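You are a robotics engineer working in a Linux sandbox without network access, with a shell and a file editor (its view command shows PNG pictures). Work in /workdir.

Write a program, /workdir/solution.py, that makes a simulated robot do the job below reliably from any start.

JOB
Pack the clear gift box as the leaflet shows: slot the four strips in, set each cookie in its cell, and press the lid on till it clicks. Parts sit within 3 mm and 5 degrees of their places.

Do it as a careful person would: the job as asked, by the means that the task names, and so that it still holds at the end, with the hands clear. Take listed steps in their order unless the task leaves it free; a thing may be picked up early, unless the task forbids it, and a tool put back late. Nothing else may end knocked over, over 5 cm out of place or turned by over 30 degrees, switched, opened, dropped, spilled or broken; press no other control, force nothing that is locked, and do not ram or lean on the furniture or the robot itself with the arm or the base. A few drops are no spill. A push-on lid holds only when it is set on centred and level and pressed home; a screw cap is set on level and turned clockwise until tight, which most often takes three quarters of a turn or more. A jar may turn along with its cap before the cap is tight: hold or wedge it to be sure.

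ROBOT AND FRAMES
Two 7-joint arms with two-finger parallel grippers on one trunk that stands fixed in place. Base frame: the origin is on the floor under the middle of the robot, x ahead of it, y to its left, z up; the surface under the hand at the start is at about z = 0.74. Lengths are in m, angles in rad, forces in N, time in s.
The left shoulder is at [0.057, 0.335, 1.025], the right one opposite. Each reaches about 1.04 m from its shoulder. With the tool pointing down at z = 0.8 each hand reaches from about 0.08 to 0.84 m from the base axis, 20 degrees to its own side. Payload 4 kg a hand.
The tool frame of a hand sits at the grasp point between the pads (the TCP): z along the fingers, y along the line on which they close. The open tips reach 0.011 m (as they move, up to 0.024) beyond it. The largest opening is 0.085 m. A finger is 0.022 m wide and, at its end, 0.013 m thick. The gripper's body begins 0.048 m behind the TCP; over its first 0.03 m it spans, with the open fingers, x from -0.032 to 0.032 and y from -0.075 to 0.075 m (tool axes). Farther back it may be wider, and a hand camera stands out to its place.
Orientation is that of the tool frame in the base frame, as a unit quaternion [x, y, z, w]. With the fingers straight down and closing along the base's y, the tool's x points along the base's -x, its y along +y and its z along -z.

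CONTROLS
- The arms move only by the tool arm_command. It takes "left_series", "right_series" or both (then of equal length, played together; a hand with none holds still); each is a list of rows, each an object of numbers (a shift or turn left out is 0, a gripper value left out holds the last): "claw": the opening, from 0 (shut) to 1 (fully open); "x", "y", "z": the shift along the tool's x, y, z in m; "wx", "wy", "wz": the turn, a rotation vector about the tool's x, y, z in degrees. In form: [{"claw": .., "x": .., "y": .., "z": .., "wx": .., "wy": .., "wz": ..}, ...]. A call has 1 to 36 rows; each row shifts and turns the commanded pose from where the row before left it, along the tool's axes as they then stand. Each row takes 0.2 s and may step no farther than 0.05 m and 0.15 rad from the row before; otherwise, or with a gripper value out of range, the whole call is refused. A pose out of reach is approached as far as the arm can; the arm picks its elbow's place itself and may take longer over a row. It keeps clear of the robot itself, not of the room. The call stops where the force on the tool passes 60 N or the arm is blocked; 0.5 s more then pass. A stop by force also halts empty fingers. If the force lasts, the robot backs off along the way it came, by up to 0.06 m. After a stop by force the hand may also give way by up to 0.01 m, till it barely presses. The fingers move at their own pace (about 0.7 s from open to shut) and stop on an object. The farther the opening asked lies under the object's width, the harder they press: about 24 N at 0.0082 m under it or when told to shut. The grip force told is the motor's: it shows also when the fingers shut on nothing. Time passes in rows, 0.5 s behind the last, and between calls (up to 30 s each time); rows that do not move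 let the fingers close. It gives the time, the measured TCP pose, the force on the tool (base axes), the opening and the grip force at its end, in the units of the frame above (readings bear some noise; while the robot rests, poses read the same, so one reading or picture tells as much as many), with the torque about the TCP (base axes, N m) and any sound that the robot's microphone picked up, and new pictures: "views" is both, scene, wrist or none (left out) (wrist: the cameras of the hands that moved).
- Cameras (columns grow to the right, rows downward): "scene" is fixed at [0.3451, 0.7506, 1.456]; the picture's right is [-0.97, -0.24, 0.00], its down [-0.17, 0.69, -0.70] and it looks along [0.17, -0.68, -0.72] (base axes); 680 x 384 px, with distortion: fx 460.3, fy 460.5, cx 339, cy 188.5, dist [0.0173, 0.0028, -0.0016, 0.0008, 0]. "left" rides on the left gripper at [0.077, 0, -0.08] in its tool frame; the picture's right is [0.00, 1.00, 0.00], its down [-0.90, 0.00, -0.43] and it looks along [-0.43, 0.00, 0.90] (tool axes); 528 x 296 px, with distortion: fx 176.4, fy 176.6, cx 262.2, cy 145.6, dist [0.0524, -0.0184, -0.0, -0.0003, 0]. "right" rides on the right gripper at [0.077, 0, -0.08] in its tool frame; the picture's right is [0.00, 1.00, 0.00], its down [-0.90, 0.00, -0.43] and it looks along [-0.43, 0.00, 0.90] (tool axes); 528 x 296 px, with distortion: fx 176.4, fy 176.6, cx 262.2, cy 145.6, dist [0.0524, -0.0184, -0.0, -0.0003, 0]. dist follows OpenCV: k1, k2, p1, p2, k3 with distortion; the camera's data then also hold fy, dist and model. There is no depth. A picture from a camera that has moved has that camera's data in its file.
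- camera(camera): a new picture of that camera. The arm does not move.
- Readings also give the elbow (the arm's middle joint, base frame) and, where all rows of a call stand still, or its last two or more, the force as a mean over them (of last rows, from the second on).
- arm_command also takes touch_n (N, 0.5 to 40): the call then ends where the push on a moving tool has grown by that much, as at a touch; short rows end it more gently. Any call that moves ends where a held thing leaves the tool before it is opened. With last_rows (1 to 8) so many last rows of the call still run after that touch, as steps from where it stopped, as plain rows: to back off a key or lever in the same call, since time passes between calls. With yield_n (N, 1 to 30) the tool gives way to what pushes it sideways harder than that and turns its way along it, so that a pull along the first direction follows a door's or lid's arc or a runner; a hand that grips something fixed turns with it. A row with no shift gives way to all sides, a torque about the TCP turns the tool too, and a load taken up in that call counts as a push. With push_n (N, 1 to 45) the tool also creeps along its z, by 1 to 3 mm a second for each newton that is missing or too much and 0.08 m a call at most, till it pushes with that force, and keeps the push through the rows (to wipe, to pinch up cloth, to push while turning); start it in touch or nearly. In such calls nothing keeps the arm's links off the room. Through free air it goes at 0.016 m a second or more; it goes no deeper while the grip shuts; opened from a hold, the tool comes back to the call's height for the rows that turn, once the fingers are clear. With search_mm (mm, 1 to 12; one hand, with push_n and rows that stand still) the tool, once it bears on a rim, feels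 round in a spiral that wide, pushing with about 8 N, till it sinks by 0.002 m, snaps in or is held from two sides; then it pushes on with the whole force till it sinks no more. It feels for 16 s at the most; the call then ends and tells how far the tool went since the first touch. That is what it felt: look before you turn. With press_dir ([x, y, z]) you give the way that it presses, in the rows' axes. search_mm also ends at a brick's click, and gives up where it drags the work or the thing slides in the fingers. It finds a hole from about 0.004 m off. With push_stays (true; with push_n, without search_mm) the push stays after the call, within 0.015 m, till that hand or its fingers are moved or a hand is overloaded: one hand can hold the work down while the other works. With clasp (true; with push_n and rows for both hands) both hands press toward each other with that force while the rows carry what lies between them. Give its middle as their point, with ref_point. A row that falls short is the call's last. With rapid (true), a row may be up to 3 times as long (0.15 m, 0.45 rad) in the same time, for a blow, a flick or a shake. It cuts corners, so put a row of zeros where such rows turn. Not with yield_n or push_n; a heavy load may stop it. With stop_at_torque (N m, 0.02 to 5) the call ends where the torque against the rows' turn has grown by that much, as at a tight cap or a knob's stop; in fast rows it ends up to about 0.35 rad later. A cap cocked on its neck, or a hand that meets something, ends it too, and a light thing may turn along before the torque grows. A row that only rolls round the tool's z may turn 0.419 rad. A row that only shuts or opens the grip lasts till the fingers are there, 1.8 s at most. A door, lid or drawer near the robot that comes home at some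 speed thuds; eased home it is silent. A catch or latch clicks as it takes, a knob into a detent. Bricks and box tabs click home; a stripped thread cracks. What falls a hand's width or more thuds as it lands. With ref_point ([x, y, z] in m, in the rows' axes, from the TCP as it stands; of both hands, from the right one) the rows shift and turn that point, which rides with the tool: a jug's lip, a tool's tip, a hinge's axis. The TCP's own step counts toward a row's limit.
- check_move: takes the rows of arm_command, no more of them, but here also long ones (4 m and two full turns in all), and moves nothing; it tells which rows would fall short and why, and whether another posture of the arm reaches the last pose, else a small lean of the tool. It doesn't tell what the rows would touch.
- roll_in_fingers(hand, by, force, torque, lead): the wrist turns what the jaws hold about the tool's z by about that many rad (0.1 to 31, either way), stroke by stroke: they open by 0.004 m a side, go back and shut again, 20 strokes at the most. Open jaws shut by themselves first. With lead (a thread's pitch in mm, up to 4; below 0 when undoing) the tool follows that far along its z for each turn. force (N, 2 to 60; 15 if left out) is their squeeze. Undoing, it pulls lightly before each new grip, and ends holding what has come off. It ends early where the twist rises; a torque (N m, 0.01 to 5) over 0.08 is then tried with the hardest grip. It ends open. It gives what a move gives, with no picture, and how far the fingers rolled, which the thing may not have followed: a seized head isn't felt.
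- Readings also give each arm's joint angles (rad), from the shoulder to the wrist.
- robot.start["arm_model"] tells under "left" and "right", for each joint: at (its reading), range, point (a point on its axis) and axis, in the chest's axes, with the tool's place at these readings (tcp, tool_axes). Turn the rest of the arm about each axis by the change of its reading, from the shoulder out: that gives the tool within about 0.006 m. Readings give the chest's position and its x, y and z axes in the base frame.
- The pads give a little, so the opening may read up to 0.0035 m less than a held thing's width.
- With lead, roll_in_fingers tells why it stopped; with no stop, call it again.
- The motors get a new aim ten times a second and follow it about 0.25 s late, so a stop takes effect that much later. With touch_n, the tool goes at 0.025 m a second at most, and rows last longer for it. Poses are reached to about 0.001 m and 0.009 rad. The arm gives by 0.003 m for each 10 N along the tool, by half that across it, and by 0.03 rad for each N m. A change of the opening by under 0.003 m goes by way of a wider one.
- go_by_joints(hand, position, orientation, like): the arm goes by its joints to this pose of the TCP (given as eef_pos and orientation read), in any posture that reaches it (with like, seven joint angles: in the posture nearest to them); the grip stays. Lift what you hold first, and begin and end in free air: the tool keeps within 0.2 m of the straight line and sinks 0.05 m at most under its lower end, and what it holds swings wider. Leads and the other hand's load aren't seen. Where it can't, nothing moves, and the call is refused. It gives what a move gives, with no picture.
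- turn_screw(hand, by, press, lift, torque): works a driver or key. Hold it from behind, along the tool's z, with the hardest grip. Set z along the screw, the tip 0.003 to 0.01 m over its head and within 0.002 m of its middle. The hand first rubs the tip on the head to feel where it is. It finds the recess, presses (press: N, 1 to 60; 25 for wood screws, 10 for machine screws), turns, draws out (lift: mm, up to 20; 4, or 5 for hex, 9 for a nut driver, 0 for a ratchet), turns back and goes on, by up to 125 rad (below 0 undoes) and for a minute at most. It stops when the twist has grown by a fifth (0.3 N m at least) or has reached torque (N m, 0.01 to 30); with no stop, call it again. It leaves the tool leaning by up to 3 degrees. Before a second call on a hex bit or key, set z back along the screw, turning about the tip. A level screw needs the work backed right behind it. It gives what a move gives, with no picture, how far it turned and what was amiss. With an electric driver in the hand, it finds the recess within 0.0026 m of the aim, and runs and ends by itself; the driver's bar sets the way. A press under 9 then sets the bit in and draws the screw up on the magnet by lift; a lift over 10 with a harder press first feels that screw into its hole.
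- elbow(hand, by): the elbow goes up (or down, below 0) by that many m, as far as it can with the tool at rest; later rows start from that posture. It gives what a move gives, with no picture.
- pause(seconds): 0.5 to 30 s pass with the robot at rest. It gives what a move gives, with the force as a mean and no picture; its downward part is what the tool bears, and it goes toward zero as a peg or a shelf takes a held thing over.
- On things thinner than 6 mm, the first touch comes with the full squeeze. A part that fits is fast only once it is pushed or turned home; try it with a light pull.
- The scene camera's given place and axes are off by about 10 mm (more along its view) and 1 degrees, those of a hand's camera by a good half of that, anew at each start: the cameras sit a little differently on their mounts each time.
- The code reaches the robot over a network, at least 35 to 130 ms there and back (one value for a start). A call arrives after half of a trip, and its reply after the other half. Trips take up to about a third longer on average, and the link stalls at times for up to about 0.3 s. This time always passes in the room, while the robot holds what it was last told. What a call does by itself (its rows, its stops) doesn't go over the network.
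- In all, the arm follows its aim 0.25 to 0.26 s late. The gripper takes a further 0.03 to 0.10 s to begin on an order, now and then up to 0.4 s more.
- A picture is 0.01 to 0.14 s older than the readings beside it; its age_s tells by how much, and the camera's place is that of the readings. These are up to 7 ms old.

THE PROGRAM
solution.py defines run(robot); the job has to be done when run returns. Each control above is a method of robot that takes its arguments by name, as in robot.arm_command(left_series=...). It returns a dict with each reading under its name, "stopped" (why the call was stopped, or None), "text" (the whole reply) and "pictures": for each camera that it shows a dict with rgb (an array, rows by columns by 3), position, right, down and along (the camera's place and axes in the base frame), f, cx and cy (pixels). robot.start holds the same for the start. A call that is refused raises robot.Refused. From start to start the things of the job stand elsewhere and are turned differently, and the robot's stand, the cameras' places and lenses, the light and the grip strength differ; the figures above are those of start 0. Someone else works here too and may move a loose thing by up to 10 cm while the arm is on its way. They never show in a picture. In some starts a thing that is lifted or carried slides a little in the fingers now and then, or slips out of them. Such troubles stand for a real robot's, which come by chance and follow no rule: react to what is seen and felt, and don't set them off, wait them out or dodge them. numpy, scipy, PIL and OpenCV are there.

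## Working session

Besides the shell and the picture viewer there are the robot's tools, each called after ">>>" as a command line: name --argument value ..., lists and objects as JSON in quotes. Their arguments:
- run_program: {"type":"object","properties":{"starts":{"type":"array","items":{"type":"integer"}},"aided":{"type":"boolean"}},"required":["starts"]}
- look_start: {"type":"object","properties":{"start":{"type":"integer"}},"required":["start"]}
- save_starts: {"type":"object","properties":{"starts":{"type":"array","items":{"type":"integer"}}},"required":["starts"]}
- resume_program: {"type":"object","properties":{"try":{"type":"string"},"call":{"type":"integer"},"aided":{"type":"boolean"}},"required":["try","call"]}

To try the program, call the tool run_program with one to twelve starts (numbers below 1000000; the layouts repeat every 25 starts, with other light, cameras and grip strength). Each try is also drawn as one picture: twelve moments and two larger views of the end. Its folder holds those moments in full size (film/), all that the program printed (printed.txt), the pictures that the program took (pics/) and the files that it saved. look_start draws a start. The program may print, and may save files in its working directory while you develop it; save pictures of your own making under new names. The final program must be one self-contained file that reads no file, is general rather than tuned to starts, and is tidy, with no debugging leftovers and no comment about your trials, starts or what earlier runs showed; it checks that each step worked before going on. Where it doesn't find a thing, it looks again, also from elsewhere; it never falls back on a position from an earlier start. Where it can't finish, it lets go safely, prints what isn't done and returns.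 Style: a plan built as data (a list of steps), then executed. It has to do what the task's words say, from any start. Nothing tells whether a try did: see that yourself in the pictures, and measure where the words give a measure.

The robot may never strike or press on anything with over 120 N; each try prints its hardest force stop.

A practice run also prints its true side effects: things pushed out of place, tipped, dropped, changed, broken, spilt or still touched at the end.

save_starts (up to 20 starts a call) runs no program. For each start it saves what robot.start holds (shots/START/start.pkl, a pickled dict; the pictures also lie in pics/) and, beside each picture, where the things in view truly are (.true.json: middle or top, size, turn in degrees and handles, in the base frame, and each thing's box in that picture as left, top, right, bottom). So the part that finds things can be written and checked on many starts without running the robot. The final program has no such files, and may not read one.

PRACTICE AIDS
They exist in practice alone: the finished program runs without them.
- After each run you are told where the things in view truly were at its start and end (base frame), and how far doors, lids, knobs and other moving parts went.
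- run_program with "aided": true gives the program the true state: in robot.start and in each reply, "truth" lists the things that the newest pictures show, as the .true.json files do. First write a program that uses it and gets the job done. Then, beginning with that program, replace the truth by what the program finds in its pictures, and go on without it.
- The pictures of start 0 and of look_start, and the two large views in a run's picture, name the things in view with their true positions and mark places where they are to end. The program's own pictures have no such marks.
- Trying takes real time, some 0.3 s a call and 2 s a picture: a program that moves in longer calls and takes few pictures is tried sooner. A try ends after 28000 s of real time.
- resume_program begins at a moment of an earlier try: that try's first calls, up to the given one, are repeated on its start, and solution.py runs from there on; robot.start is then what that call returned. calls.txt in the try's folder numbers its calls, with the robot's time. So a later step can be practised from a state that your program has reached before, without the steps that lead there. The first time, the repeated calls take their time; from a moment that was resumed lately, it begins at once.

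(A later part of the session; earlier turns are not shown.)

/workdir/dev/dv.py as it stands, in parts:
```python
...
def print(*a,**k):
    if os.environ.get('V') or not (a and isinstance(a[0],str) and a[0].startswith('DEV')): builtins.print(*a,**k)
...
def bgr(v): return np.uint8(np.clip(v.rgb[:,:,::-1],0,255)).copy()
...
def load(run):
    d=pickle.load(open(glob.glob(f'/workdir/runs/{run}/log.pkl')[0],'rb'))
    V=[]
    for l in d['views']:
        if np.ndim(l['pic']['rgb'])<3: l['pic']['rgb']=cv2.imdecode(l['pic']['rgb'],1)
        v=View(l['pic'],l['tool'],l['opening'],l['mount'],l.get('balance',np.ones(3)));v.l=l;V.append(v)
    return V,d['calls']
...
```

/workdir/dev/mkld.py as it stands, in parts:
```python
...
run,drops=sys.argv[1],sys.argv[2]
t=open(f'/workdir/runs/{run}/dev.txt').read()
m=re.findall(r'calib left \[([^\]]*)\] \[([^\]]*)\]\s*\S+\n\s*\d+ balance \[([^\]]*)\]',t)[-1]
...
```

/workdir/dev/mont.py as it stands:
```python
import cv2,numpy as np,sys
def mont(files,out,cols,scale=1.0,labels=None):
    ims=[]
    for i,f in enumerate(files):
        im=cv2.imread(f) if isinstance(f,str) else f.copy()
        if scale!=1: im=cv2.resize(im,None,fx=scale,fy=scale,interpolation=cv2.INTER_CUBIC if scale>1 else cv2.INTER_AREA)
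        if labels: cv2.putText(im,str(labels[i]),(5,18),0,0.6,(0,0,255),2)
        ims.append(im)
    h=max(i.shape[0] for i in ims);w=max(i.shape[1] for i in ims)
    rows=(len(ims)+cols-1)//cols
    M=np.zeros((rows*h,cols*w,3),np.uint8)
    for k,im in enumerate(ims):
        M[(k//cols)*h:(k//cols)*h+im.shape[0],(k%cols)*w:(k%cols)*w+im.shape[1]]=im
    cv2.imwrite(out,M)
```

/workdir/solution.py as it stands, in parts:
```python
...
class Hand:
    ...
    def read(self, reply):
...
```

>>> resume_program --try "054_start228" --call 316 --aided true

```text
start 228: the program crashed; ended at 1027 s after 135 calls; force stops 0; side effects: none; picture: runs/056_start228/film.png
truly, at the start (base frame, m): 
truly, at the end (base frame, m): clear gift box middle [0.485, 0.147, 0.758], turned -93.0 degrees; red divider strip middle [0.459, 0.148, 0.756], turned -93.0 degrees; red divider strip middle [0.512, 0.145, 0.756], turned -93.0 degrees; red divider strip middle [0.487, 0.173, 0.756], turned -3.0 degrees; red divider strip middle [0.484, 0.12, 0.756], turned -3.0 degrees; white sugar cookie middle [0.488, 0.146, 0.757], turned -179.0 degrees; yellow pineapple cookie middle [0.531, 0.142, 0.757], turned 10.0 degrees; yellow pineapple cookie middle [0.897, -0.094, 0.753], turned -137.0 degrees; yellow pineapple cookie middle [0.73, -0.216, 0.753], turned -131.0 degrees; yellow pineapple cookie middle [0.494, 0.095, 0.759], turned -90.0 degrees; brown cocoa cookie middle [0.573, 0.021, 0.753], turned 114.0 degrees; brown cocoa cookie middle [0.466, 0.039, 0.753], turned -157.0 degrees; brown cocoa cookie middle [0.472, 0.135, 0.778], turned 101.0 degrees; brown cocoa cookie middle [0.784, 0.036, 0.753], turned 12.0 degrees; clear square lid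 middle [0.543, 0.343, 0.778], turned 45.0 degrees; long cookie tray middle [0.608, -0.107, 0.744], turned -90.0 degrees
18 DROP 0.35 0
44 DROP 0.45 20
70 DROP 0.55 0
96 DROP 0.65 30
Traceback (most recent call last):
  File "solution.py", line 1581, in run
    _run(_Robot(robot))
    ~~~~^^^^^^^^^^^^^^^
  File "solution.py", line 1530, in _experiment
    p.pick_lid()
    ~~~~~~~~~~^^
  File "solution.py", line 1393, in pick_lid
    lid = self.search("lid", self.box + pose_of(0, 0.2), lambda view, around: spot_lid(view, around, self.box))
  File "solution.py", line 1003, in search
    raise Setback(f"no {name} was found")
<run_path>.Setback: no lid was found
```

```bash
cd /workdir/dev; cp final_v13.py ../solution.py; cat > ld.py <<'EOF'
from dv import *
import re
for run in sys.argv[1:]:
    V,C=load(run); lines=open(f'/workdir/runs/{run}/dev.txt').read().splitlines()
    first=next((i for i,l in enumerate(lines) if 'DROP' in l),len(lines)); print('==',run)
    best=None
    for l in lines[first:]+['0 x']:
        w=l.split()
        if w[1]=='knob':
            if best is None or float(w[-1])>float(best.split()[-1]): best=l
            continue
        if best:
            n=int(best.split()[0]); T=[t for _,_,r in C[n-6:n] for t in (r.get('truth') or []) if 'lid' in t['name']]
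            print(re.sub(' +',' ',best),'TRUE',(T[-1]['centre'],T[-1]['tilt']) if T else None); best=None
        if w[1] not in ('box','x','stands','held','spot','HEARD','lid','done','grip','shut'): print(re.sub(' +',' ',l)[:110])
EOF
python ld.py 056_start228
```

```text
== 056_start228
 18 DROP 0.35 0
 24 knob [521.5 266.8 769.4 0. -4. -14.4] 0.203 0.9 TRUE ([0.523, 0.27, 0.78], 14)
 44 DROP 0.45 20
 50 knob [511.3 253.5 773.4 0. -3.8 -11.5] 0.211 0.85 TRUE ([0.512, 0.256, 0.785], 13)
 70 DROP 0.55 0
 76 knob [508.6 240.1 775.7 0. -4.1 -15.2] 0.219 0.85 TRUE ([0.51, 0.244, 0.787], 17)
 96 DROP 0.65 30
102 knob [504.9 215.8 780.3 0. -1.6 -5.6] 0.211 0.91 TRUE ([0.505, 0.218, 0.791], 8)
```

```bash
cd /workdir/dev; awk '$1>=102 && $1<=118' ../runs/056_start228/dev.txt | grep -v knob | cut -c1-130; cat > q2.py <<'EOF'
from dv import *
V,C=load('056_start228')
last=None
for i,(n,k,r) in enumerate(C):
    if 102<=i+1<=116 and 'left_eef_pos' in r:
        T=[t for t in (r.get('truth') or []) if 'lid' in t['name']]
        print(i+1,np.round(r['left_eef_pos'],3),r['left_grip_width'],(r['stopped'] or '')[:60],[(t['centre'],t['yaw'],t['tilt']) for t in T])
vs=[v for v in V if v.l['n'] in (102,)]+[v for v in V if v.l['n']>112][1:2]
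cv2.imwrite('m1.png',np.hstack([bgr(v) for v in vs]))
EOF
python q2.py
```

```text
105 grip lid [ -1.5  -0.2 -29.3 -74.3  -1.6  -5.7] 0.0268 [0.2 0.7 1.5]
117 box [ 0.4  0.1  0.  -2.9] 0.79 0.79 0.79
103 [0.505 0.218 0.854] 0.0553  [([0.505, 0.218, 0.791], 28.0, 8)]
104 [0.505 0.217 0.81 ] 0.0553  [([0.505, 0.218, 0.791], 28.0, 8)]
105 [0.505 0.217 0.811] 0.0268  [([0.505, 0.218, 0.791], 29.0, 8)]
106 [0.505 0.218 0.835] 0.0268  [([0.505, 0.218, 0.815], 29.0, 8)]
107 [0.543 0.344 0.875] 0.0268  [([0.543, 0.344, 0.855], 45.0, 8)]
108 [0.542 0.342 0.811] 0.0268  [([0.542, 0.343, 0.791], 45.0, 8)]
109 [0.543 0.343 0.798] 0.0268 stopped in row 7 (left hand): the force on the tool changed  [([0.543, 0.344, 0.778], 45.0, 9)]
110 [0.543 0.344 0.812] 0.0268  [([0.543, 0.344, 0.792], 45.0, 9)]
111 [0.543 0.343 0.798] 0.0268 stopped in row 7 (left hand): the force on the tool changed  [([0.542, 0.344, 0.778], 45.0, 9)]
112 [0.542 0.343 0.81 ] 0.0268  [([0.542, 0.343, 0.79], 45.0, 9)]
113 [0.543 0.343 0.798] 0.0268 stopped in row 7 (left hand): the force on the tool changed  [([0.543, 0.343, 0.778], 45.0, 9)]
114 [0.543 0.343 0.798] 0.0383  [([0.543, 0.343, 0.778], 45.0, 9)]
115 [0.543 0.343 0.834] 0.0383  [([0.543, 0.343, 0.778], 45.0, 9)]
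116 [0.484 0.208 0.883] 0.0849  [([0.543, 0.343, 0.778], 45.0, 9)]
```

View /workdir/dev/m1.png

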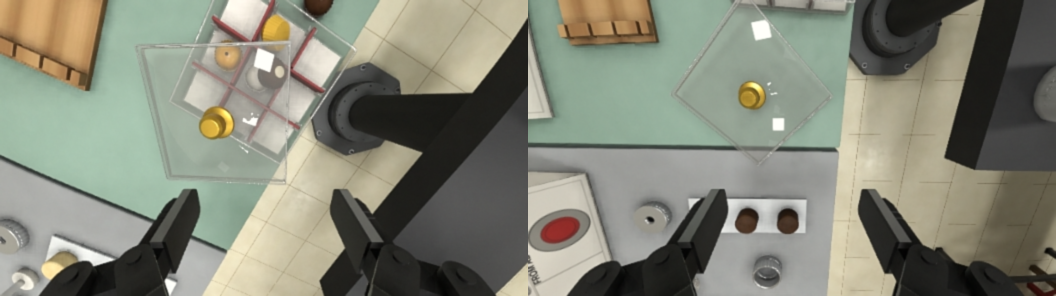

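```bash
cd /workdir; ls; ls dev dev/src; wc -l solution.py dev/src/*.py; diff solution.py dev/final_v13.py && echo same; ls runs | tail -20
```

```text
dev
pics
runs
shots
solution.py
start0
dev:
a0.txt
a1.txt
ba1.py
ba2.py
ba3.py
ba4.py
base.py
c1.py
c2.py
c3.py
c4.py
c5.py
c6.py
c7.py
cal.py
ck.py
drop.py
drop2.py
drop3.py
drop4.py
dv.py
e1.py
e2.py
e3.py
e4.py
e5.py
e6.py
e7.py
ed.py
end44.py
end45.py
ev.py
ev2.py
exp1.py
exp2.py
exp3.py
exp4.py
exp5.py
exp6.py
exp7.py
explore1.py
explore2.py
explore3.py
explore4.py
explore5.py
explore6.py
expo.py
final_v12.py
final_v13.py
geo1.py
incell.pkl
jv.py
kin.py
lastpics.py
ld.py
liddrop.py
m1.png
m2.png
m3.png
m4.png
mkfinal.py
mkld.py
mont.py
o1.png
o2.png
p522.py
q.py
q2.py
r0.pkl
r1.pkl
reach.py
s1.py
s2.py
s3.py
s4.py
s5.py
s6.py
s7.py
sm.sh
src
src_v10
src_v11
src_v12
src_v13
src_v3
src_v4
src_v5
src_v6
src_v7
src_v8
src_v9
summ.py
sv1.py
t1.py
t10.py
t11.py
t12.py
t13.py
t14.py
t15.py
t16.py
t17.py
t18.py
t19.py
t2.py
t20.py
t3.py
t4.py
t5.py
t6.py
t7.py
t8.py
t9.py
trk.py
truth.py
vis.py
w2.py
w278.py
w3.py
w4.py
w5.py
wb.pkl
wb.py
wb2.py
wd.py
whites.py
wrap.py
x006.npy
y006_0.npy
y006_1.npy

dev/src:
a_core.py
b_box.py
c_strips.py
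d_cookies.py
e_lid.py
f_packer.py
g_plan.py
  1445 solution.py
   488 dev/src/a_core.py
   103 dev/src/b_box.py
   162 dev/src/c_strips.py
   144 dev/src/d_cookies.py
    64 dev/src/e_lid.py
   499 dev/src/f_packer.py
    52 dev/src/g_plan.py
  2957 total
same
054_start228
054_start246
054_start254
054_start260
054_start266
054_start278
054_start513
055_start524
055_start525
055_start526
055_start527
055_start528
055_start529
055_start530
055_start531
055_start532
055_start533
055_start534
055_start535
056_start228
```

```bash
cd /workdir/dev; cat src/f_packer.py
```

```text
# ---------------------------------------------------------------- the work

LOOKOUTS = [np.array(spot) for spot in product((0.38, 0.64), (-0.22, -0.02, 0.18, 0.38))]
SURVEY = [(np.array(spot), height) for height, spots in (
    (0.3, [(0.38, -0.02), (0.38, -0.22), (0.64, -0.22), (0.64, -0.02), (0.68, 0.14), (0.38, 0.18)]),
    (0.24, [(x, y) for y in (0.06, -0.12, -0.3) for x in (0.3, 0.51, 0.72)])) for spot in spots]
ENTRY_SHIFTS = np.array([0, 0, 0.7, -0.7, 0, 1.4, -1.4, 0.7, -0.7, 2, -2]) * MM


def f(p): return np.r_[(p[:3]*1000).round(1),(p[3:]/DEG).round(1)]  # DEV


class Packer:
    """The steps of the job, and what has been seen of the table so far."""

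    def __init__(self, robot):
        self.left, self.right = Hand(robot, "left"), Hand(robot, "right")
        self.hand = self.left
        self.box = pose_of(0.47, 0.16, FLOOR)
        self.strips = []
        self.rack = None
        self.lid = None
        self.astray = False
        self.scattered = False
        self.leeway = 45 * MM
        self.survey = cycle(SURVEY)
        self.sightings = {kind: [] for kind in COOKIES}

    def use(self, hand):
        """Make a hand the working one, with the other out of its way."""
        if hand is not self.hand:
            self.hand.park()
            self.hand = hand
        return hand

    def search(self, name, first, spot):
        """Look from a place, then from the lookouts round about, until a thing is spotted."""
        for place in [first] + sorted(LOOKOUTS, key=lambda lookout: apart(lookout, first)):
            found = spot(self.hand.look_down(place, 0.3), place)
            if found is not None:
                return found
        raise Setback(f"no {name} was found")

    def take_postures(self):
        for hand in (self.right, self.left):
            hand.take_posture()
            hand.grip(WIDEST)
            hand.park()

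    def withdraw(self):
        """Put back whatever is still held, and take the hands away."""
        for hand in (self.left, self.right):
            if hand.load:
                self.use(hand).put_back()
        self.hand.park()

    # ------------------------------------------------------------ the box

    def find_box(self):
        """Search for the box; a sighting counts once it is borne out from right above."""
        def confirmed(view, around):
            for _ in range(3):
                box = spot_box(view, around, self.box[3], self.strips)
                if box is None or apart(box, view.eye) < 0.05:
                    return box
                view, around = self.hand.look_down(box, 0.3), box
            return None

        self.box = self.search("box", self.box, confirmed)

    def calibrate(self, name):
        self.use(getattr(self, name))
        self.find_box()
        self.box = calibrate(self.hand, self.box)

    def see_box(self, yaw=None):
        """Measure the box's pose afresh; gives the view."""
        hand = self.hand
        for _ in range(3):
            if yaw is None:
                view = hand.look_down(self.box, 0.235)
            else:
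                hand.travel(hand.viewpoint(carry(pose_of(*self.box[:3], yaw), [-0.045, 0, 0]), 0.21, yaw))
                view = hand.look()
            box = fit_box(view, self.box, self.strips)
            if box is not None:
                self.box = box
                return view
            self.find_box()
        raise Setback("the box could not be measured")

    def box_stands(self, view):
        """Whether a close view shows the box where it was measured."""
        shapes = self.strips if len(self.strips) > 2 else [BOX]
        box, agreement = fit([view], shapes, self.box, [0.005, 0.005, 0, 0.05, 0, 0], (4, 2.5))
        print("DEV stands", f(box - self.box)[[0, 1, 3]], round(agreement, 2))
        return agreement > 0.68 and apart(box, self.box) < 3.5 * MM

    def approach_box(self, pose, yaw=None):
        """Carry the load to a pose over the box, and see that the box has not shifted meanwhile; gives the view."""
        hand, measured = self.hand, self.box
        hand.travel(pose, step=0.025)
        view = hand.look()
        hand.check_load()
        if not self.box_stands(view):
            self.see_box(yaw)
            if apart(self.box, measured) > MM:
                raise Setback("the box has shifted")
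            hand.travel(pose, step=0.025)
        return view

    # ------------------------------------------------------------ strips

    def sight_strip(self, strip):
        """Hover over an upright strip and measure it closely."""
        hand = self.hand
        hand.travel(hand.leaning(compose(strip, pose_of(z=32 * MM))), opening=STRIP_OPENING)
        strip, agreement = fit([hand.look()], [STRIP], strip, [0.005, 0.005, 0, 0.05, 0, 0], (10, 5, 2.5))
        print("DEV strip", f(strip), round(agreement, 2))
        if agreement < 0.5:
            raise Setback("the strip is no longer where it was seen")
        return strip

    def take_upright_strip(self, strip):
        hand = self.hand
        self.rack = self.sight_strip(hand.facing(pose_of(*strip[:5])))
        self.astray = True
        hand.take("strip", self.rack, STRIP_WIDTH, hand.leaning(compose(self.rack, inverse(STRIP_HELD))))

    def take_flat_strip(self, slab, side, along):
        """Take a flat strip across its width, some way from its middle; its edge on one side is to become its top."""
        hand = self.hand
        low_edge = max(slab[2] - abs(np.sin(slab[5])) * STRIP_HEIGHT / 2, TABLE + 2 * MM)
        grasp = hand.facing(compose(pose_of(*slab[:2], low_edge, *slab[3:5]), pose_of(along, 0, SLAB_DEPTH)))
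        hand.travel(hand.leaning(at_height(grasp, max(grasp[2] + 15 * MM, HOVER))), opening=SLAB_OPENING)
        hand.take("strip", on_edge(pose_of(*slab[:5]), side), STRIP_HEIGHT, hand.leaning(grasp))

    def rest_strip(self):
        """Lay a flat strip across a corner of the box's rim, where its middle is free; gives its pose."""
        hand = self.hand
        yaw = hand.yaws(self.box, self.box[3] + QUARTER / 2, QUARTER)[0]
        slab = compose(pose_of(*self.box[:2], RIM + STRIP_WIDTH / 2, yaw), pose_of(y=56 * MM))
        hand.load.source = compose(slab, pose_of(-hand.load.held[0], 0, SLAB_DEPTH))
        hand.put_back()
        return slab

    def pick_racked_strip(self, near, up):
        """Look across the strips that stand near a pose, and take one with its notches the right way."""
        hand = self.hand
        bearing = hand.bearing(near)
        yaw = max(nearest_angle(near[3] + QUARTER, bearing, np.pi), bearing + 10 * DEG)
        for back in (0.07, 0.13, 0.19, 0.02):
            spot = carry(pose_of(*near[:3], yaw), [-back, 0, 0])
            hand.travel(hand.viewpoint(spot, 0.2, yaw, 12 * DEG), opening=WIDEST)
            view = hand.look()
            for strip in sorted(standing_strips(view, near), key=lambda pose: apart(pose, view.eye)):
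                if not in_box(self.box, strip[:3], 25 * MM) and notches_up(view, strip) == up:
                    self.take_upright_strip(strip)
                    return hand.load
        return None

    def get_at_strip(self, slab, views, up):
        """Take a fallen strip by its middle, or else move it to where that is easier; gives its pose."""
        side = np.copysign(1, slab[5])
        verdicts = [notches_up(view, on_edge(slab, side)) for view in (views[:2] if upright(slab) else views[2:])]
        notched = next((verdict for verdict in verdicts if verdict is not None), None)
        taken = crowding(views[2], slab, self.box, self.strips)
        grasp = (taken.max(1) + 1.5 * abs(SLAB_GRASPS)).argmin()
        print("DEV room", *verdicts, SLAB_GRASPS[grasp], taken[grasp].round(2), taken.mean(0).round(2))
        try:
            if upright(slab) and notched == up:
                self.take_upright_strip(on_edge(slab, side))
                return slab
            if abs(slab[5]) < 35 * DEG and taken[grasp].max() < 0.2:
                self.take_flat_strip(slab, side if notched == up else -side, SLAB_GRASPS[grasp])
                well_held = notched is not None and abs(SLAB_GRASPS[grasp]) < 15 * MM and abs(slab[5]) < 17 * DEG
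                return slab if well_held else self.rest_strip()
        except Setback:
            self.hand.back_off()
        return self.slide_strip(slab, *taken[:3].mean(0))

    def slide_strip(self, slab, right, left):
        """Topple a fallen strip, or slide it toward the side that is less taken; gives its rough pose."""
        flat = abs(slab[5]) < 17 * DEG
        way = np.copysign(1, right - left - np.sin(2 * slab[5]) * (not flat)) * axes_of(levelled(slab))[:, 1]
        length = (7 + 15 * abs(right - left) if flat else 22) * MM
        height = carry(pose_of(roll=slab[5]), SLAB.corners)[:, 2].max()
        top = slab + pose_of(*(8 if upright(slab) else 4) * MM * way[:2], height)
        self.hand.drag(top, length * way, 0, 0, push_n=4)
        return slab + pose_of(*0.7 * length * way[:2])

    def slide_box_from(self, slab):
        """Slide the box a little away from a strip that has fallen so close to it that the fingers have no room."""
        place = local(self.box, slab[:3])[:2]
        length = min(FLOOR_HALF + 62 * MM - abs(place).max(), self.leeway)
        if length > 8 * MM and slab[2] < STRIP_TOP and not in_box(self.box, slab[:3], 3 * MM):
            start = self.box
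            self.box = compose(start, pose_of(*-length * np.trunc(place / abs(place).max())))
            self.leeway -= length
            self.hand.drag(start, self.box - start, 0, 0, push_n=4)
            self.see_box()

    def pick_fallen_strip(self, places, up):
        """Look from some places for a strip that has fallen, and take it."""
        hand = self.hand
        slab = fallen_strip([hand.look_down(place, 0.24) for place in places], self.box, self.strips)
        for _ in range(5):
            if slab is None:
                return None
            self.slide_box_from(slab)
            views = [hand.look_down(compose(levelled(slab), pose_of(y=y)), 0.24) for y in (-0.07, 0.07, 0)]
            slab = fallen_strip(views, self.box, self.strips)
            if slab is not None and apart(slab, views[-1].eye) < 0.04:
                slab = self.get_at_strip(slab, views, up)
            if hand.load:
                return hand.load
        raise Setback("the fallen strip cannot be got at")

    def pick_strip(self, up):
        """Take the strip that was dropped on the way from the rack to the box, or else one from the rack."""
        def pick_seen(view, around):
            bars = [bar for bar in red_bars(view, around, 0.3) if not is_slotted(bar, self.box, self.strips)]
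            for bar in bars:
                places = [compose(bar, pose_of(y=y)) for y in (-0.04, 0.04)]
                if self.rack is not None and self.pick_fallen_strip(places, up):
                    return self.hand.load
            return self.pick_racked_strip(bars[0], up) if bars else None

        if self.astray and self.pick_fallen_strip(np.linspace(self.rack, self.box, 4), up):
            return
        if self.rack is None or not self.pick_racked_strip(self.rack, up):
            self.search("strip", self.box + pose_of(0.1, 0.05), pick_seen)

    def turn_strip(self):
        """Pass a flat strip to the right hand, which turns it on edge by one end, and take it back."""
        left, right = self.left, self.right
        flat = left.load.held
        middle = compose(EXCHANGE, pose_of(*carry(flat, [0, 0, -STRIP_HEIGHT / 2]) * [1, 0, 1]))
        vice = compose(middle, pose_of(STRIP_HALF + 4 * MM, pitch=-QUARTER)) - pose_of(yaw=4 * QUARTER)
        rolls = [compose(vice, pose_of(yaw=turn)) for turn in np.linspace(-np.sign(flat[1]) * QUARTER, 0, 14)]
        left.travel(EXCHANGE)
        try:
            right.travel(compose(rolls[0], pose_of(z=0.05)), opening=STRIP_OPENING)
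            right.go(rolls[0], step=0.01)
            right.close_on("strip", middle, STRIP_WIDTH)
            left.release(SLAB_OPENING)
            left.go(compose(middle, pose_of(z=0.06)), step=0.02)
            right.go(*rolls[1:])
            strip = self.sight_strip(compose(middle, pose_of(z=STRIP_HEIGHT / 2)))
            left.go(compose(strip, inverse(STRIP_HELD)), step=0.01)
            left.close_on("strip", strip, STRIP_WIDTH)
            left.load.source = compose(self.rack, inverse(STRIP_HELD))
        finally:
            right.release(STRIP_OPENING)
            right.go(compose(right.aim, pose_of(z=0.06)), step=0.02)
            right.park()

    def strip_in_hand(self, view):
        self.hand.check_load()
        guess = compose(view.tool, pose_of(z=self.hand.load.held[2]))
        strip, agreement = fit([view], [STRIP], guess, [0.005, 0.001, 0, 0, 0, 0], (10, 5, 2.5))  # ONLYPOSE
        print("DEV held", f(compose(inverse(view.tool), strip)), round(agreement, 2))
        return compose(inverse(view.tool), strip)

    def feel_home(self, home):
        """Lower the strip, shifting along it while it catches on the rim or a notch; False if it never goes in."""
        hand, entry = self.hand, home[2] + RIM - FLOOR
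        for shift in ENTRY_SHIFTS:
            pose = compose(home, pose_of(shift))
            hand.go(at_height(pose, max(hand.aim[2], entry) + 3 * MM), step=4 * MM)
            hand.lower(pose, entry - 5 * MM, touch=2, step=MM)
            print("DEV entry", f(hand.pose - home), hand.stopped is not None)
            if not hand.stopped:
                gap = hand.lower(pose, home[2] - 4 * MM, touch=4) - 4 * MM
                print("DEV home", f(hand.pose - home), hand.force)
                if gap < 7 * MM:
                    return True
        return False

    def slot_strip(self, up, turn, side):
        """Slot a strip with its notches up or down into the grooves on one side of the box's middle."""
        hand = self.use(self.left)
        if not hand.load:
            self.pick_strip(up)
        if hand.load.width > STRIP_WIDTH:
            self.turn_strip()
        yaw = hand.yaws(self.box, self.box[3] + turn, np.pi)[0]
        held = self.strip_in_hand(self.see_box(yaw))
        seat = compose(self.box, groove(turn, side))
        seat[3] = nearest_angle(seat[3], yaw, np.pi)
        above = at_height(compose(seat, inverse(held)), RIM + STRIP_HEIGHT + 18 * MM)
        held = self.strip_in_hand(self.approach_box(above, yaw))
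        if not self.feel_home(compose(seat, inverse(held))):
            hand.put_back()
            self.find_box()
            raise Setback("the strip does not go into its grooves")
        self.strips.append(slotted(turn, side))
        self.astray = False
        hand.release(14 * MM)

    def press_strip(self, turn, side):
        """Press on a slotted strip with a fingertip, and feel that it is down."""
        hand = self.hand
        top = compose(self.box, groove(turn, side))
        top[3] = nearest_angle(top[3], hand.pose[3], np.pi)
        top = compose(top, pose_of(0, 6 * MM, fingertip(0)))
        hand.travel(at_height(top, top[2] + 14 * MM), opening=0)
        gap = hand.lower(top, top[2] - 4 * MM, touch=5) - 4 * MM
        print("DEV pressed", round(gap * 1000, 1), hand.force)
        if abs(gap) > 2.5 * MM:
            hand.rise()
            self.see_box()
            raise Setback("the strip's top is not at its height")

    # ------------------------------------------------------------ cookies

    def sight(self, kind, cookie, agreement):
        """Note where a cookie was seen; the surest sighting comes last."""
        known = [item for item in self.sightings[kind] if apart(item[0], cookie) > 0.025]
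        self.sightings[kind] = sorted(known + [(cookie, agreement)], key=lambda item: item[1])

    def survey_cookies(self):
        """Look for cookies from the next lookout."""
        spot, height = next(self.survey)
        view = self.use(self.right if spot[1] < 0.1 else self.left).look_down(spot, height)
        for kind in COOKIES:
            for cookie, agreement in spot_cookies(view, kind, self.box, 0.27):
                self.sight(kind, cookie, agreement)
        print("DEV sightings", spot, {k[0]: [f(c)[:2].round().astype(int).tolist() for c, a in v] for k, v in self.sightings.items()})

    def find_cookie(self, kind, seat):
        """Bring the better hand over a cookie of a kind; gives the cookie's pose and the view of it."""
        for _ in range(len(SURVEY) + 1):
            while self.sightings[kind]:
                cookie, agreement = self.sightings[kind].pop()
                hand = self.use(max((self.hand, self.left, self.right), key=lambda h: least_pitch(h, cookie, seat)))
                for height in (0.2, 0.18, 0.23):
                    view = hand.look_down(cookie, height, COOKIE_OPENING)
                    near = [pose for pose, _ in spot_cookies(view, kind, self.box, 0.15)]
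                    if not near and agreement < 0.8:
                        break
                    cookie = min(near, key=lambda pose: apart(pose, view.eye), default=cookie)
                    print("DEV cookie", kind, hand.name, f(cookie)[:2], round(fit_cookie(view, kind, cookie)[1], 2))
                    if near and apart(cookie, view.eye) < 0.015:
                        self.sight(kind, cookie, 2.0)
                        return cookie, view
            self.survey_cookies()
        raise Setback(f"no {kind} cookie was found")

    def pick_cookie(self, kind, seat):
        cookie, view = self.find_cookie(kind, seat)
        hand = self.hand
        least = least_pitch(hand, cookie, seat)
        choices = [(clutter(view, cookie, yaw) - 0.02 * pitch + 0.001 * abs(yaw - hand.pose[3]), yaw, pitch)
                   for pitch in PINCH_PITCHES[PINCH_PITCHES <= least][:3] if np.isfinite(least)
                   for yaw in pinch_yaws(hand, cookie, pitch)]
        if not choices:
            raise Setback(f"the {kind} cookie is out of reach")
        _, yaw, pitch = min(choices)
        waist = at_height(cookie, TABLE + COOKIE_WAIST)
        grasp = pinch_pose(waist, yaw, pitch)
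        above = at_height(grasp, grasp[2] + 35 * MM)
        hand.travel(above)
        again, agreement = fit_cookie(hand.look(), kind, cookie)
        print("DEV hover", round(pitch / DEG), round(min(choices)[0], 3), f(again - cookie)[:2], round(agreement, 2))
        if agreement < 0.4 or apart(again, cookie) > 7.5 * MM:
            if apart(self.find_cookie(kind, seat)[0], cookie) > 2 * MM:
                raise Setback(f"the {kind} cookie is no longer where it was seen")
            self.use(hand).travel(above)
        self.astray = True
        hand.take(f"{kind} cookie", waist, COOKIE_WIDTH, grasp)

    def seat(self, cell):
        return compose(self.box, pose_of(*np.array(cell) * CELL))

    def set_cookie(self, kind, cell):
        """Set a cookie of a kind into a cell of the box, unless one has slipped into it already."""
        if not self.hand.load:
            self.scattered |= self.astray
            if self.scattered and fit_cookie(self.see_box(), kind, self.seat(cell))[1] > BOXED_AGREEMENT:
                return
            self.pick_cookie(kind, self.seat(cell))
        hand, seat = self.hand, self.seat(cell)
        pitch, waist = hand.load.source[4], hand.load.held[:3] * [1, 0, 1]
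        poses = [release_pose(self.box, seat, yaw, pitch, waist) for yaw in pinch_yaws(hand, seat, pitch)]
        if not poses:
            hand.put_back()
            raise Setback("the cell is out of reach")
        pose = min(poses, key=lambda pose: pose[2] + 0.001 * abs(pose[3] - hand.pose[3]))
        self.approach_box(at_height(pose, pose[2] + 22 * MM))
        gap = hand.lower(pose, pose[2], touch=3, step=4 * MM)
        print("DEV drop", cell, round((pose[2] - FLOOR) * 1000), f(hand.pose - pose), hand.stopped is not None)
        if gap > 4 * MM:
            raise Setback("the cookie met something over its cell")
        self.sightings[kind].pop()
        self.astray = False
        hand.release(42 * MM)

    def measure_cookie(self, view, kind, cell):
        """The pose of the cookie in a cell, from a view of the box or else from right over the cell."""
        for height in (0.2, 0.17, 0.23, None):
            cookie, agreement = fit_cookie(view, kind, self.seat(cell))
            print("DEV landed", cell, f(cookie - self.seat(cell))[:2], round(agreement, 2))
            if agreement > BOXED_AGREEMENT:
                return fit([view], [BOXED_COOKIES[kind]], cookie, [0.002, 0.002, 0, 0, 0, 0], (3, 2.5))[0]
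            if height:
                view = self.hand.look_down(self.seat(cell), height)
        raise Setback(f"no upright {kind} cookie shows in its cell")

    def slide_cookie(self, cookie, seat):
        """Lay the fingertips on a cookie's dome and slide it to the middle of its cell."""
        top = compose(seat, pose_of(*np.clip(local(seat, cookie[:3])[:2], -2.5 * MM, 2.5 * MM), COOKIE_HEIGHT))
        hand = self.use(min((self.hand, self.left, self.right), key=lambda h: abs(h.overreach(at_height(top, TRAVEL)))))
        hand.drag(top, seat - cookie, SLIDE_OPENING, QUARTER)

    def centre_cookies(self, slack, *cells):
        """See that the cookies in some cells sit in the middle of them, and slide those that do not."""
        for _ in range(3):
            view = self.see_box()
            cookies = [(self.measure_cookie(view, kind, cell), self.seat(cell)) for kind, cell in cells]
            astray = [pair for pair in cookies if apart(*pair) > slack]
            if not astray:
                return
            for cookie, seat in astray:
                self.slide_cookie(cookie, seat)
        raise Setback("a cookie does not stay in the middle of its cell")

    # ------------------------------------------------------------ the lid

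    def pick_lid(self):
        hand = self.hand
        lid = self.search("lid", self.box + pose_of(0, 0.2), lambda view, around: spot_lid(view, around, self.box))
        lid[3] = hand.yaws(lid, lid[3], QUARTER)[0]
        hand.travel(compose(lid, pose_of(z=0.06)), opening=45 * MM)
        view = hand.look()
        knob, agreement = fit([view], [KNOB], lid, [0.005, 0.005, 0, 0, 0, 0], (10, 5, 2.5), swell=1.3)
        lid = fit([view], [LID], knob, [0.002, 0.002, 0, 0.05, 0, 0], (6, 4, 2.5))[0]
        print("DEV lid", f(lid), f(knob - lid)[:2], round(agreement, 2))
        if agreement < 0.45 or apart(knob, lid) > 5 * MM:
            raise Setback("the lid is no longer where it was seen")
        self.lid = lid
        hand.take("lid", lid, KNOB_WIDTH, compose(lid, inverse(LID_HELD)))

    def retrieve_lid(self):
        """If the lid has slipped and lies or leans on something, lift it off and set it back on the table."""
        hand, middle = self.use(self.left), (self.lid + self.box) / 2
        views = [hand.look_down(middle + pose_of(*way), 0.26) for way in ring(0.09, 0, 3)]
        knob = slipped_lid(views, middle, self.box)
        if knob is None or knob[2] < LID_TOP + 4 * MM:
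            return
        top, slope = carry(knob, [0, 0, 15 * MM]), axes_of(knob)[:2, 2]
        grasp = hand.leaning(pose_of(*top + [0, 0, 14 * MM], hand.yaws(top, np.arctan2(*slope[::-1]), np.pi)[0]))
        hand.travel(hand.leaning(at_height(grasp, grasp[2] + 45 * MM)), opening=55 * MM)
        hand.take("lid", knob, KNOB_WIDTH, grasp)
        source = at_height(self.lid, LID_TOP - LID_HELD[2])
        source[3] = nearest_angle(source[3], grasp[3], QUARTER)
        hand.load.source = source
        hand.go(*(hand.leaning(at_height(pose, TRAVEL + 40 * MM)) for pose in (grasp, source)), step=0.02)
        hand.put_back()

    def lid_in_hand(self, view):
        lid, agreement = fit([view], [LID], compose(view.tool, LID_HELD), [0.005, 0.002, 0.003, 0.03, 0.03, 0])  # ONLYPOSE
        print("DEV held", f(compose(inverse(view.tool), lid)), round(agreement, 2))
        return compose(inverse(view.tool), lid)

    def press_lid(self):
        """Set the lid on the box and press until it clicks."""
        if self.lid is not None and not self.left.load:
            self.retrieve_lid()
        self.use(self.right if self.left.load else self.left)
        self.see_box()
        hand = self.use(self.left)
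        if not hand.load:
            self.pick_lid()
        seat = pose_of(*self.box[:2], LID_HOME, hand.yaws(self.box, self.box[3], QUARTER)[0])
        home = compose(seat, inverse(self.lid_in_hand(self.approach_box(at_height(seat, TRAVEL)))))
        hand.go(at_height(home, home[2] + 13 * MM), step=0.01)
        gap = hand.lower(home, home[2] - 3 * MM, touch=3, step=MM) - 3 * MM
        print("DEV lid touch", f(hand.pose - home), hand.heard)
        if gap > 4.5 * MM:
            raise Setback("the lid rests on the rim")
        for force in (22, 30, 40):
            hand.lower(home, hand.aim[2] - 20 * MM, touch=force, step=MM)
            print("DEV lid press", force, f(hand.pose - home), hand.force, hand.heard)
            if "snap" in hand.heard:
                hand.release(45 * MM)
                return
        raise Setback("the lid does not click")

    def check_lid(self):
        """From well above, with the hand clear, see that the lid's knob stands over the middle of the box."""
        view = self.hand.look_down(self.box, 0.3)
        knob, agreement = fit([view], [KNOB], at_height(self.box, LID_HOME), [0.005, 0.005, 0, 0, 0, 0], swell=1.3)
        print("DEV shut", f(knob - self.box)[:2], round(agreement, 2))
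        if agreement < 0.45 or apart(knob, self.box) > 5 * MM:
            self.see_box()
            raise Setback("the lid does not show in the middle of the box")
```

```bash
cd /workdir/dev; cat src/e_lid.py; diff -r src src_v13
```

```text
# ---------------------------------------------------------------- the lid

LID_HALF = 84.5 * MM
LID_TOP = TABLE + 12 * MM
LID_HOME = RIM + 3 * MM
LID_HELD = pose_of(z=-29 * MM)
KNOB_WIDTH = 27 * MM


def grey_on_table(inside, outside):
    return (crimson(inside) - crimson(outside)) / 5 * (redness(inside) < 0.06) * (yellowness(outside) < 0.08)


def lid_edge(points, eye):
    return abs(points[:, :2]).min(1) < LID_HALF - 6 * MM


LID = Shape(block((-LID_HALF, LID_HALF), (-LID_HALF, LID_HALF), (-1.5 * MM, 0)), grey_on_table, lid_edge)
KNOB = Shape(lathe((19, 0), (19, 1.5), (13.5, 27.5), (11.5, 29.5)), yellow_on_other)


def turn_lid(view, pose):
    """The lid's pose with the yaw at which its rim stands out best round the knob, and how well."""
    along = np.linspace(-70, 70, 15) * MM
    yaws = np.arange(-45, 45, 1.5) * DEG
    sides = [[carry(pose_of(yaw=yaw + side * QUARTER), np.c_[np.full(15, LID_HALF + across), along, np.zeros(15)])
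              for across in (-5 * MM, 5 * MM)] for yaw, side in product(yaws, range(4))]
    colours, free = view.colours(view.pixels(carry(pose, np.array(sides))))
    over_green = (free.all(1) & (redness(colours[:, 1]) < -0.05)).reshape(len(yaws), -1)
    steps = np.clip(grey_on_table(colours[:, 0], colours[:, 1]) / 2, -1, 1).reshape(len(yaws), -1)
    scores = (steps * over_green).sum(1)
    best = (np.roll(scores, 1) + scores + np.roll(scores, -1)).argmax()
    return compose(pose, pose_of(yaw=yaws[best])), scores[best] / max(over_green[best].sum(), 26)


def spot_lid(view, around, box, half=0.25):
    """The pose of the lid on the table, found by its golden knob; None if it is not in view."""
    rgb, free, points = view.chart(pose_of(*around[:2], LID_TOP + 12 * MM), half, 2 * MM)
    gold = np.uint8((yellowness(rgb) > 0.17) & free & ~in_box(box, points))
    count, labels, stats, _ = cv2.connectedComponentsWithStats(cv2.morphologyEx(gold, cv2.MORPH_CLOSE, np.ones((3, 3))))
    lids = []
    for label in range(1, count):
        if 120 < stats[label, cv2.CC_STAT_AREA] < 700:
            guess = pose_of(*points[labels == label].mean(0)[:2], LID_TOP)
            lids.append(turn_lid(view, fit([view], [KNOB], guess, [0.005, 0.005, 0, 0, 0, 0], (5, 2.5))[0]))
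    lid, score = max(lids, key=lambda item: item[1], default=(None, 0))
    return lid if score > 0.7 else None


def slipped_lid(views, around, box):
    """The pose of the lid's knob where several views agree on gold, at any height up to the box's rim, or None."""
    found = []
    for z in np.arange(LID_TOP, RIM + 20 * MM, 4 * MM):
        plane = pose_of(*around[:2], z + 15 * MM)
        rgb, free, points = map(np.array, zip(*(view.chart(plane, 0.18, 2 * MM) for view in views)))
        gold = np.min(yellowness(rgb), axis=0, where=free, initial=0.25) * (free.sum(0) > 1)
        score = cv2.blur(gold, (15, 15)) * ~(in_box(box, points[0], 0) & (z < RIM))
        guess = pose_of(*points[0].reshape(-1, 3)[score.argmax(), :2], z)
        found.append(fit(views, [KNOB], guess, [0.005, 0.005, 0.005, 0, 0.15, 0.15], (6, 4, 2.5), swell=1.3))
        print("DEV knob", f(found[-1][0]), round(score.max(), 3), round(found[-1][1], 2))
    knob, agreement = max(found, key=lambda item: item[1])
    return knob if agreement > 0.6 else None


diff -r src/e_lid.py src_v13/e_lid.py
50,64d49
< def slipped_lid(views, around, box):
<     """The pose of the lid's knob where several views agree on gold, at any height up to the box's rim, or None."""
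<     found = []
<     for z in np.arange(LID_TOP, RIM + 20 * MM, 4 * MM):
<         plane = pose_of(*around[:2], z + 15 * MM)
<         rgb, free, points = map(np.array, zip(*(view.chart(plane, 0.18, 2 * MM) for view in views)))
<         gold = np.min(yellowness(rgb), axis=0, where=free, initial=0.25) * (free.sum(0) > 1)
<         score = cv2.blur(gold, (15, 15)) * ~(in_box(box, points[0], 0) & (z < RIM))
<         guess = pose_of(*points[0].reshape(-1, 3)[score.argmax(), :2], z)
<         found.append(fit(views, [KNOB], guess, [0.005, 0.005, 0.005, 0, 0.15, 0.15], (6, 4, 2.5), swell=1.3))
<         print("DEV knob", f(found[-1][0]), round(score.max(), 3), round(found[-1][1], 2))
<     knob, agreement = max(found, key=lambda item: item[1])
<     return knob if agreement > 0.6 else None
< 
< 
diff -r src/f_packer.py src_v13/f_packer.py
22d21
<         self.lid = None
441d439
<         self.lid = lid
444,460d441
<     def retrieve_lid(self):
<         """If the lid has slipped and lies or leans on something, lift it off and set it back on the table."""
<         hand, middle = self.use(self.left), (self.lid + self.box) / 2
<         views = [hand.look_down(middle + pose_of(*way), 0.26) for way in ring(0.09, 0, 3)]
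<         knob = slipped_lid(views, middle, self.box)
<         if knob is None or knob[2] < LID_TOP + 4 * MM:
<             return
<         top, slope = carry(knob, [0, 0, 15 * MM]), axes_of(knob)[:2, 2]
<         grasp = hand.leaning(pose_of(*top + [0, 0, 14 * MM], hand.yaws(top, np.arctan2(*slope[::-1]), np.pi)[0]))
<         hand.travel(hand.leaning(at_height(grasp, grasp[2] + 45 * MM)), opening=55 * MM)
<         hand.take("lid", knob, KNOB_WIDTH, grasp)
<         source = at_height(self.lid, LID_TOP - LID_HELD[2])
<         source[3] = nearest_angle(source[3], grasp[3], QUARTER)
<         hand.load.source = source
<         hand.go(*(hand.leaning(at_height(pose, TRAVEL + 40 * MM)) for pose in (grasp, source)), step=0.02)
<         hand.put_back()
< 
468,469d448
<         if self.lid is not None and not self.left.load:
<             self.retrieve_lid()
```

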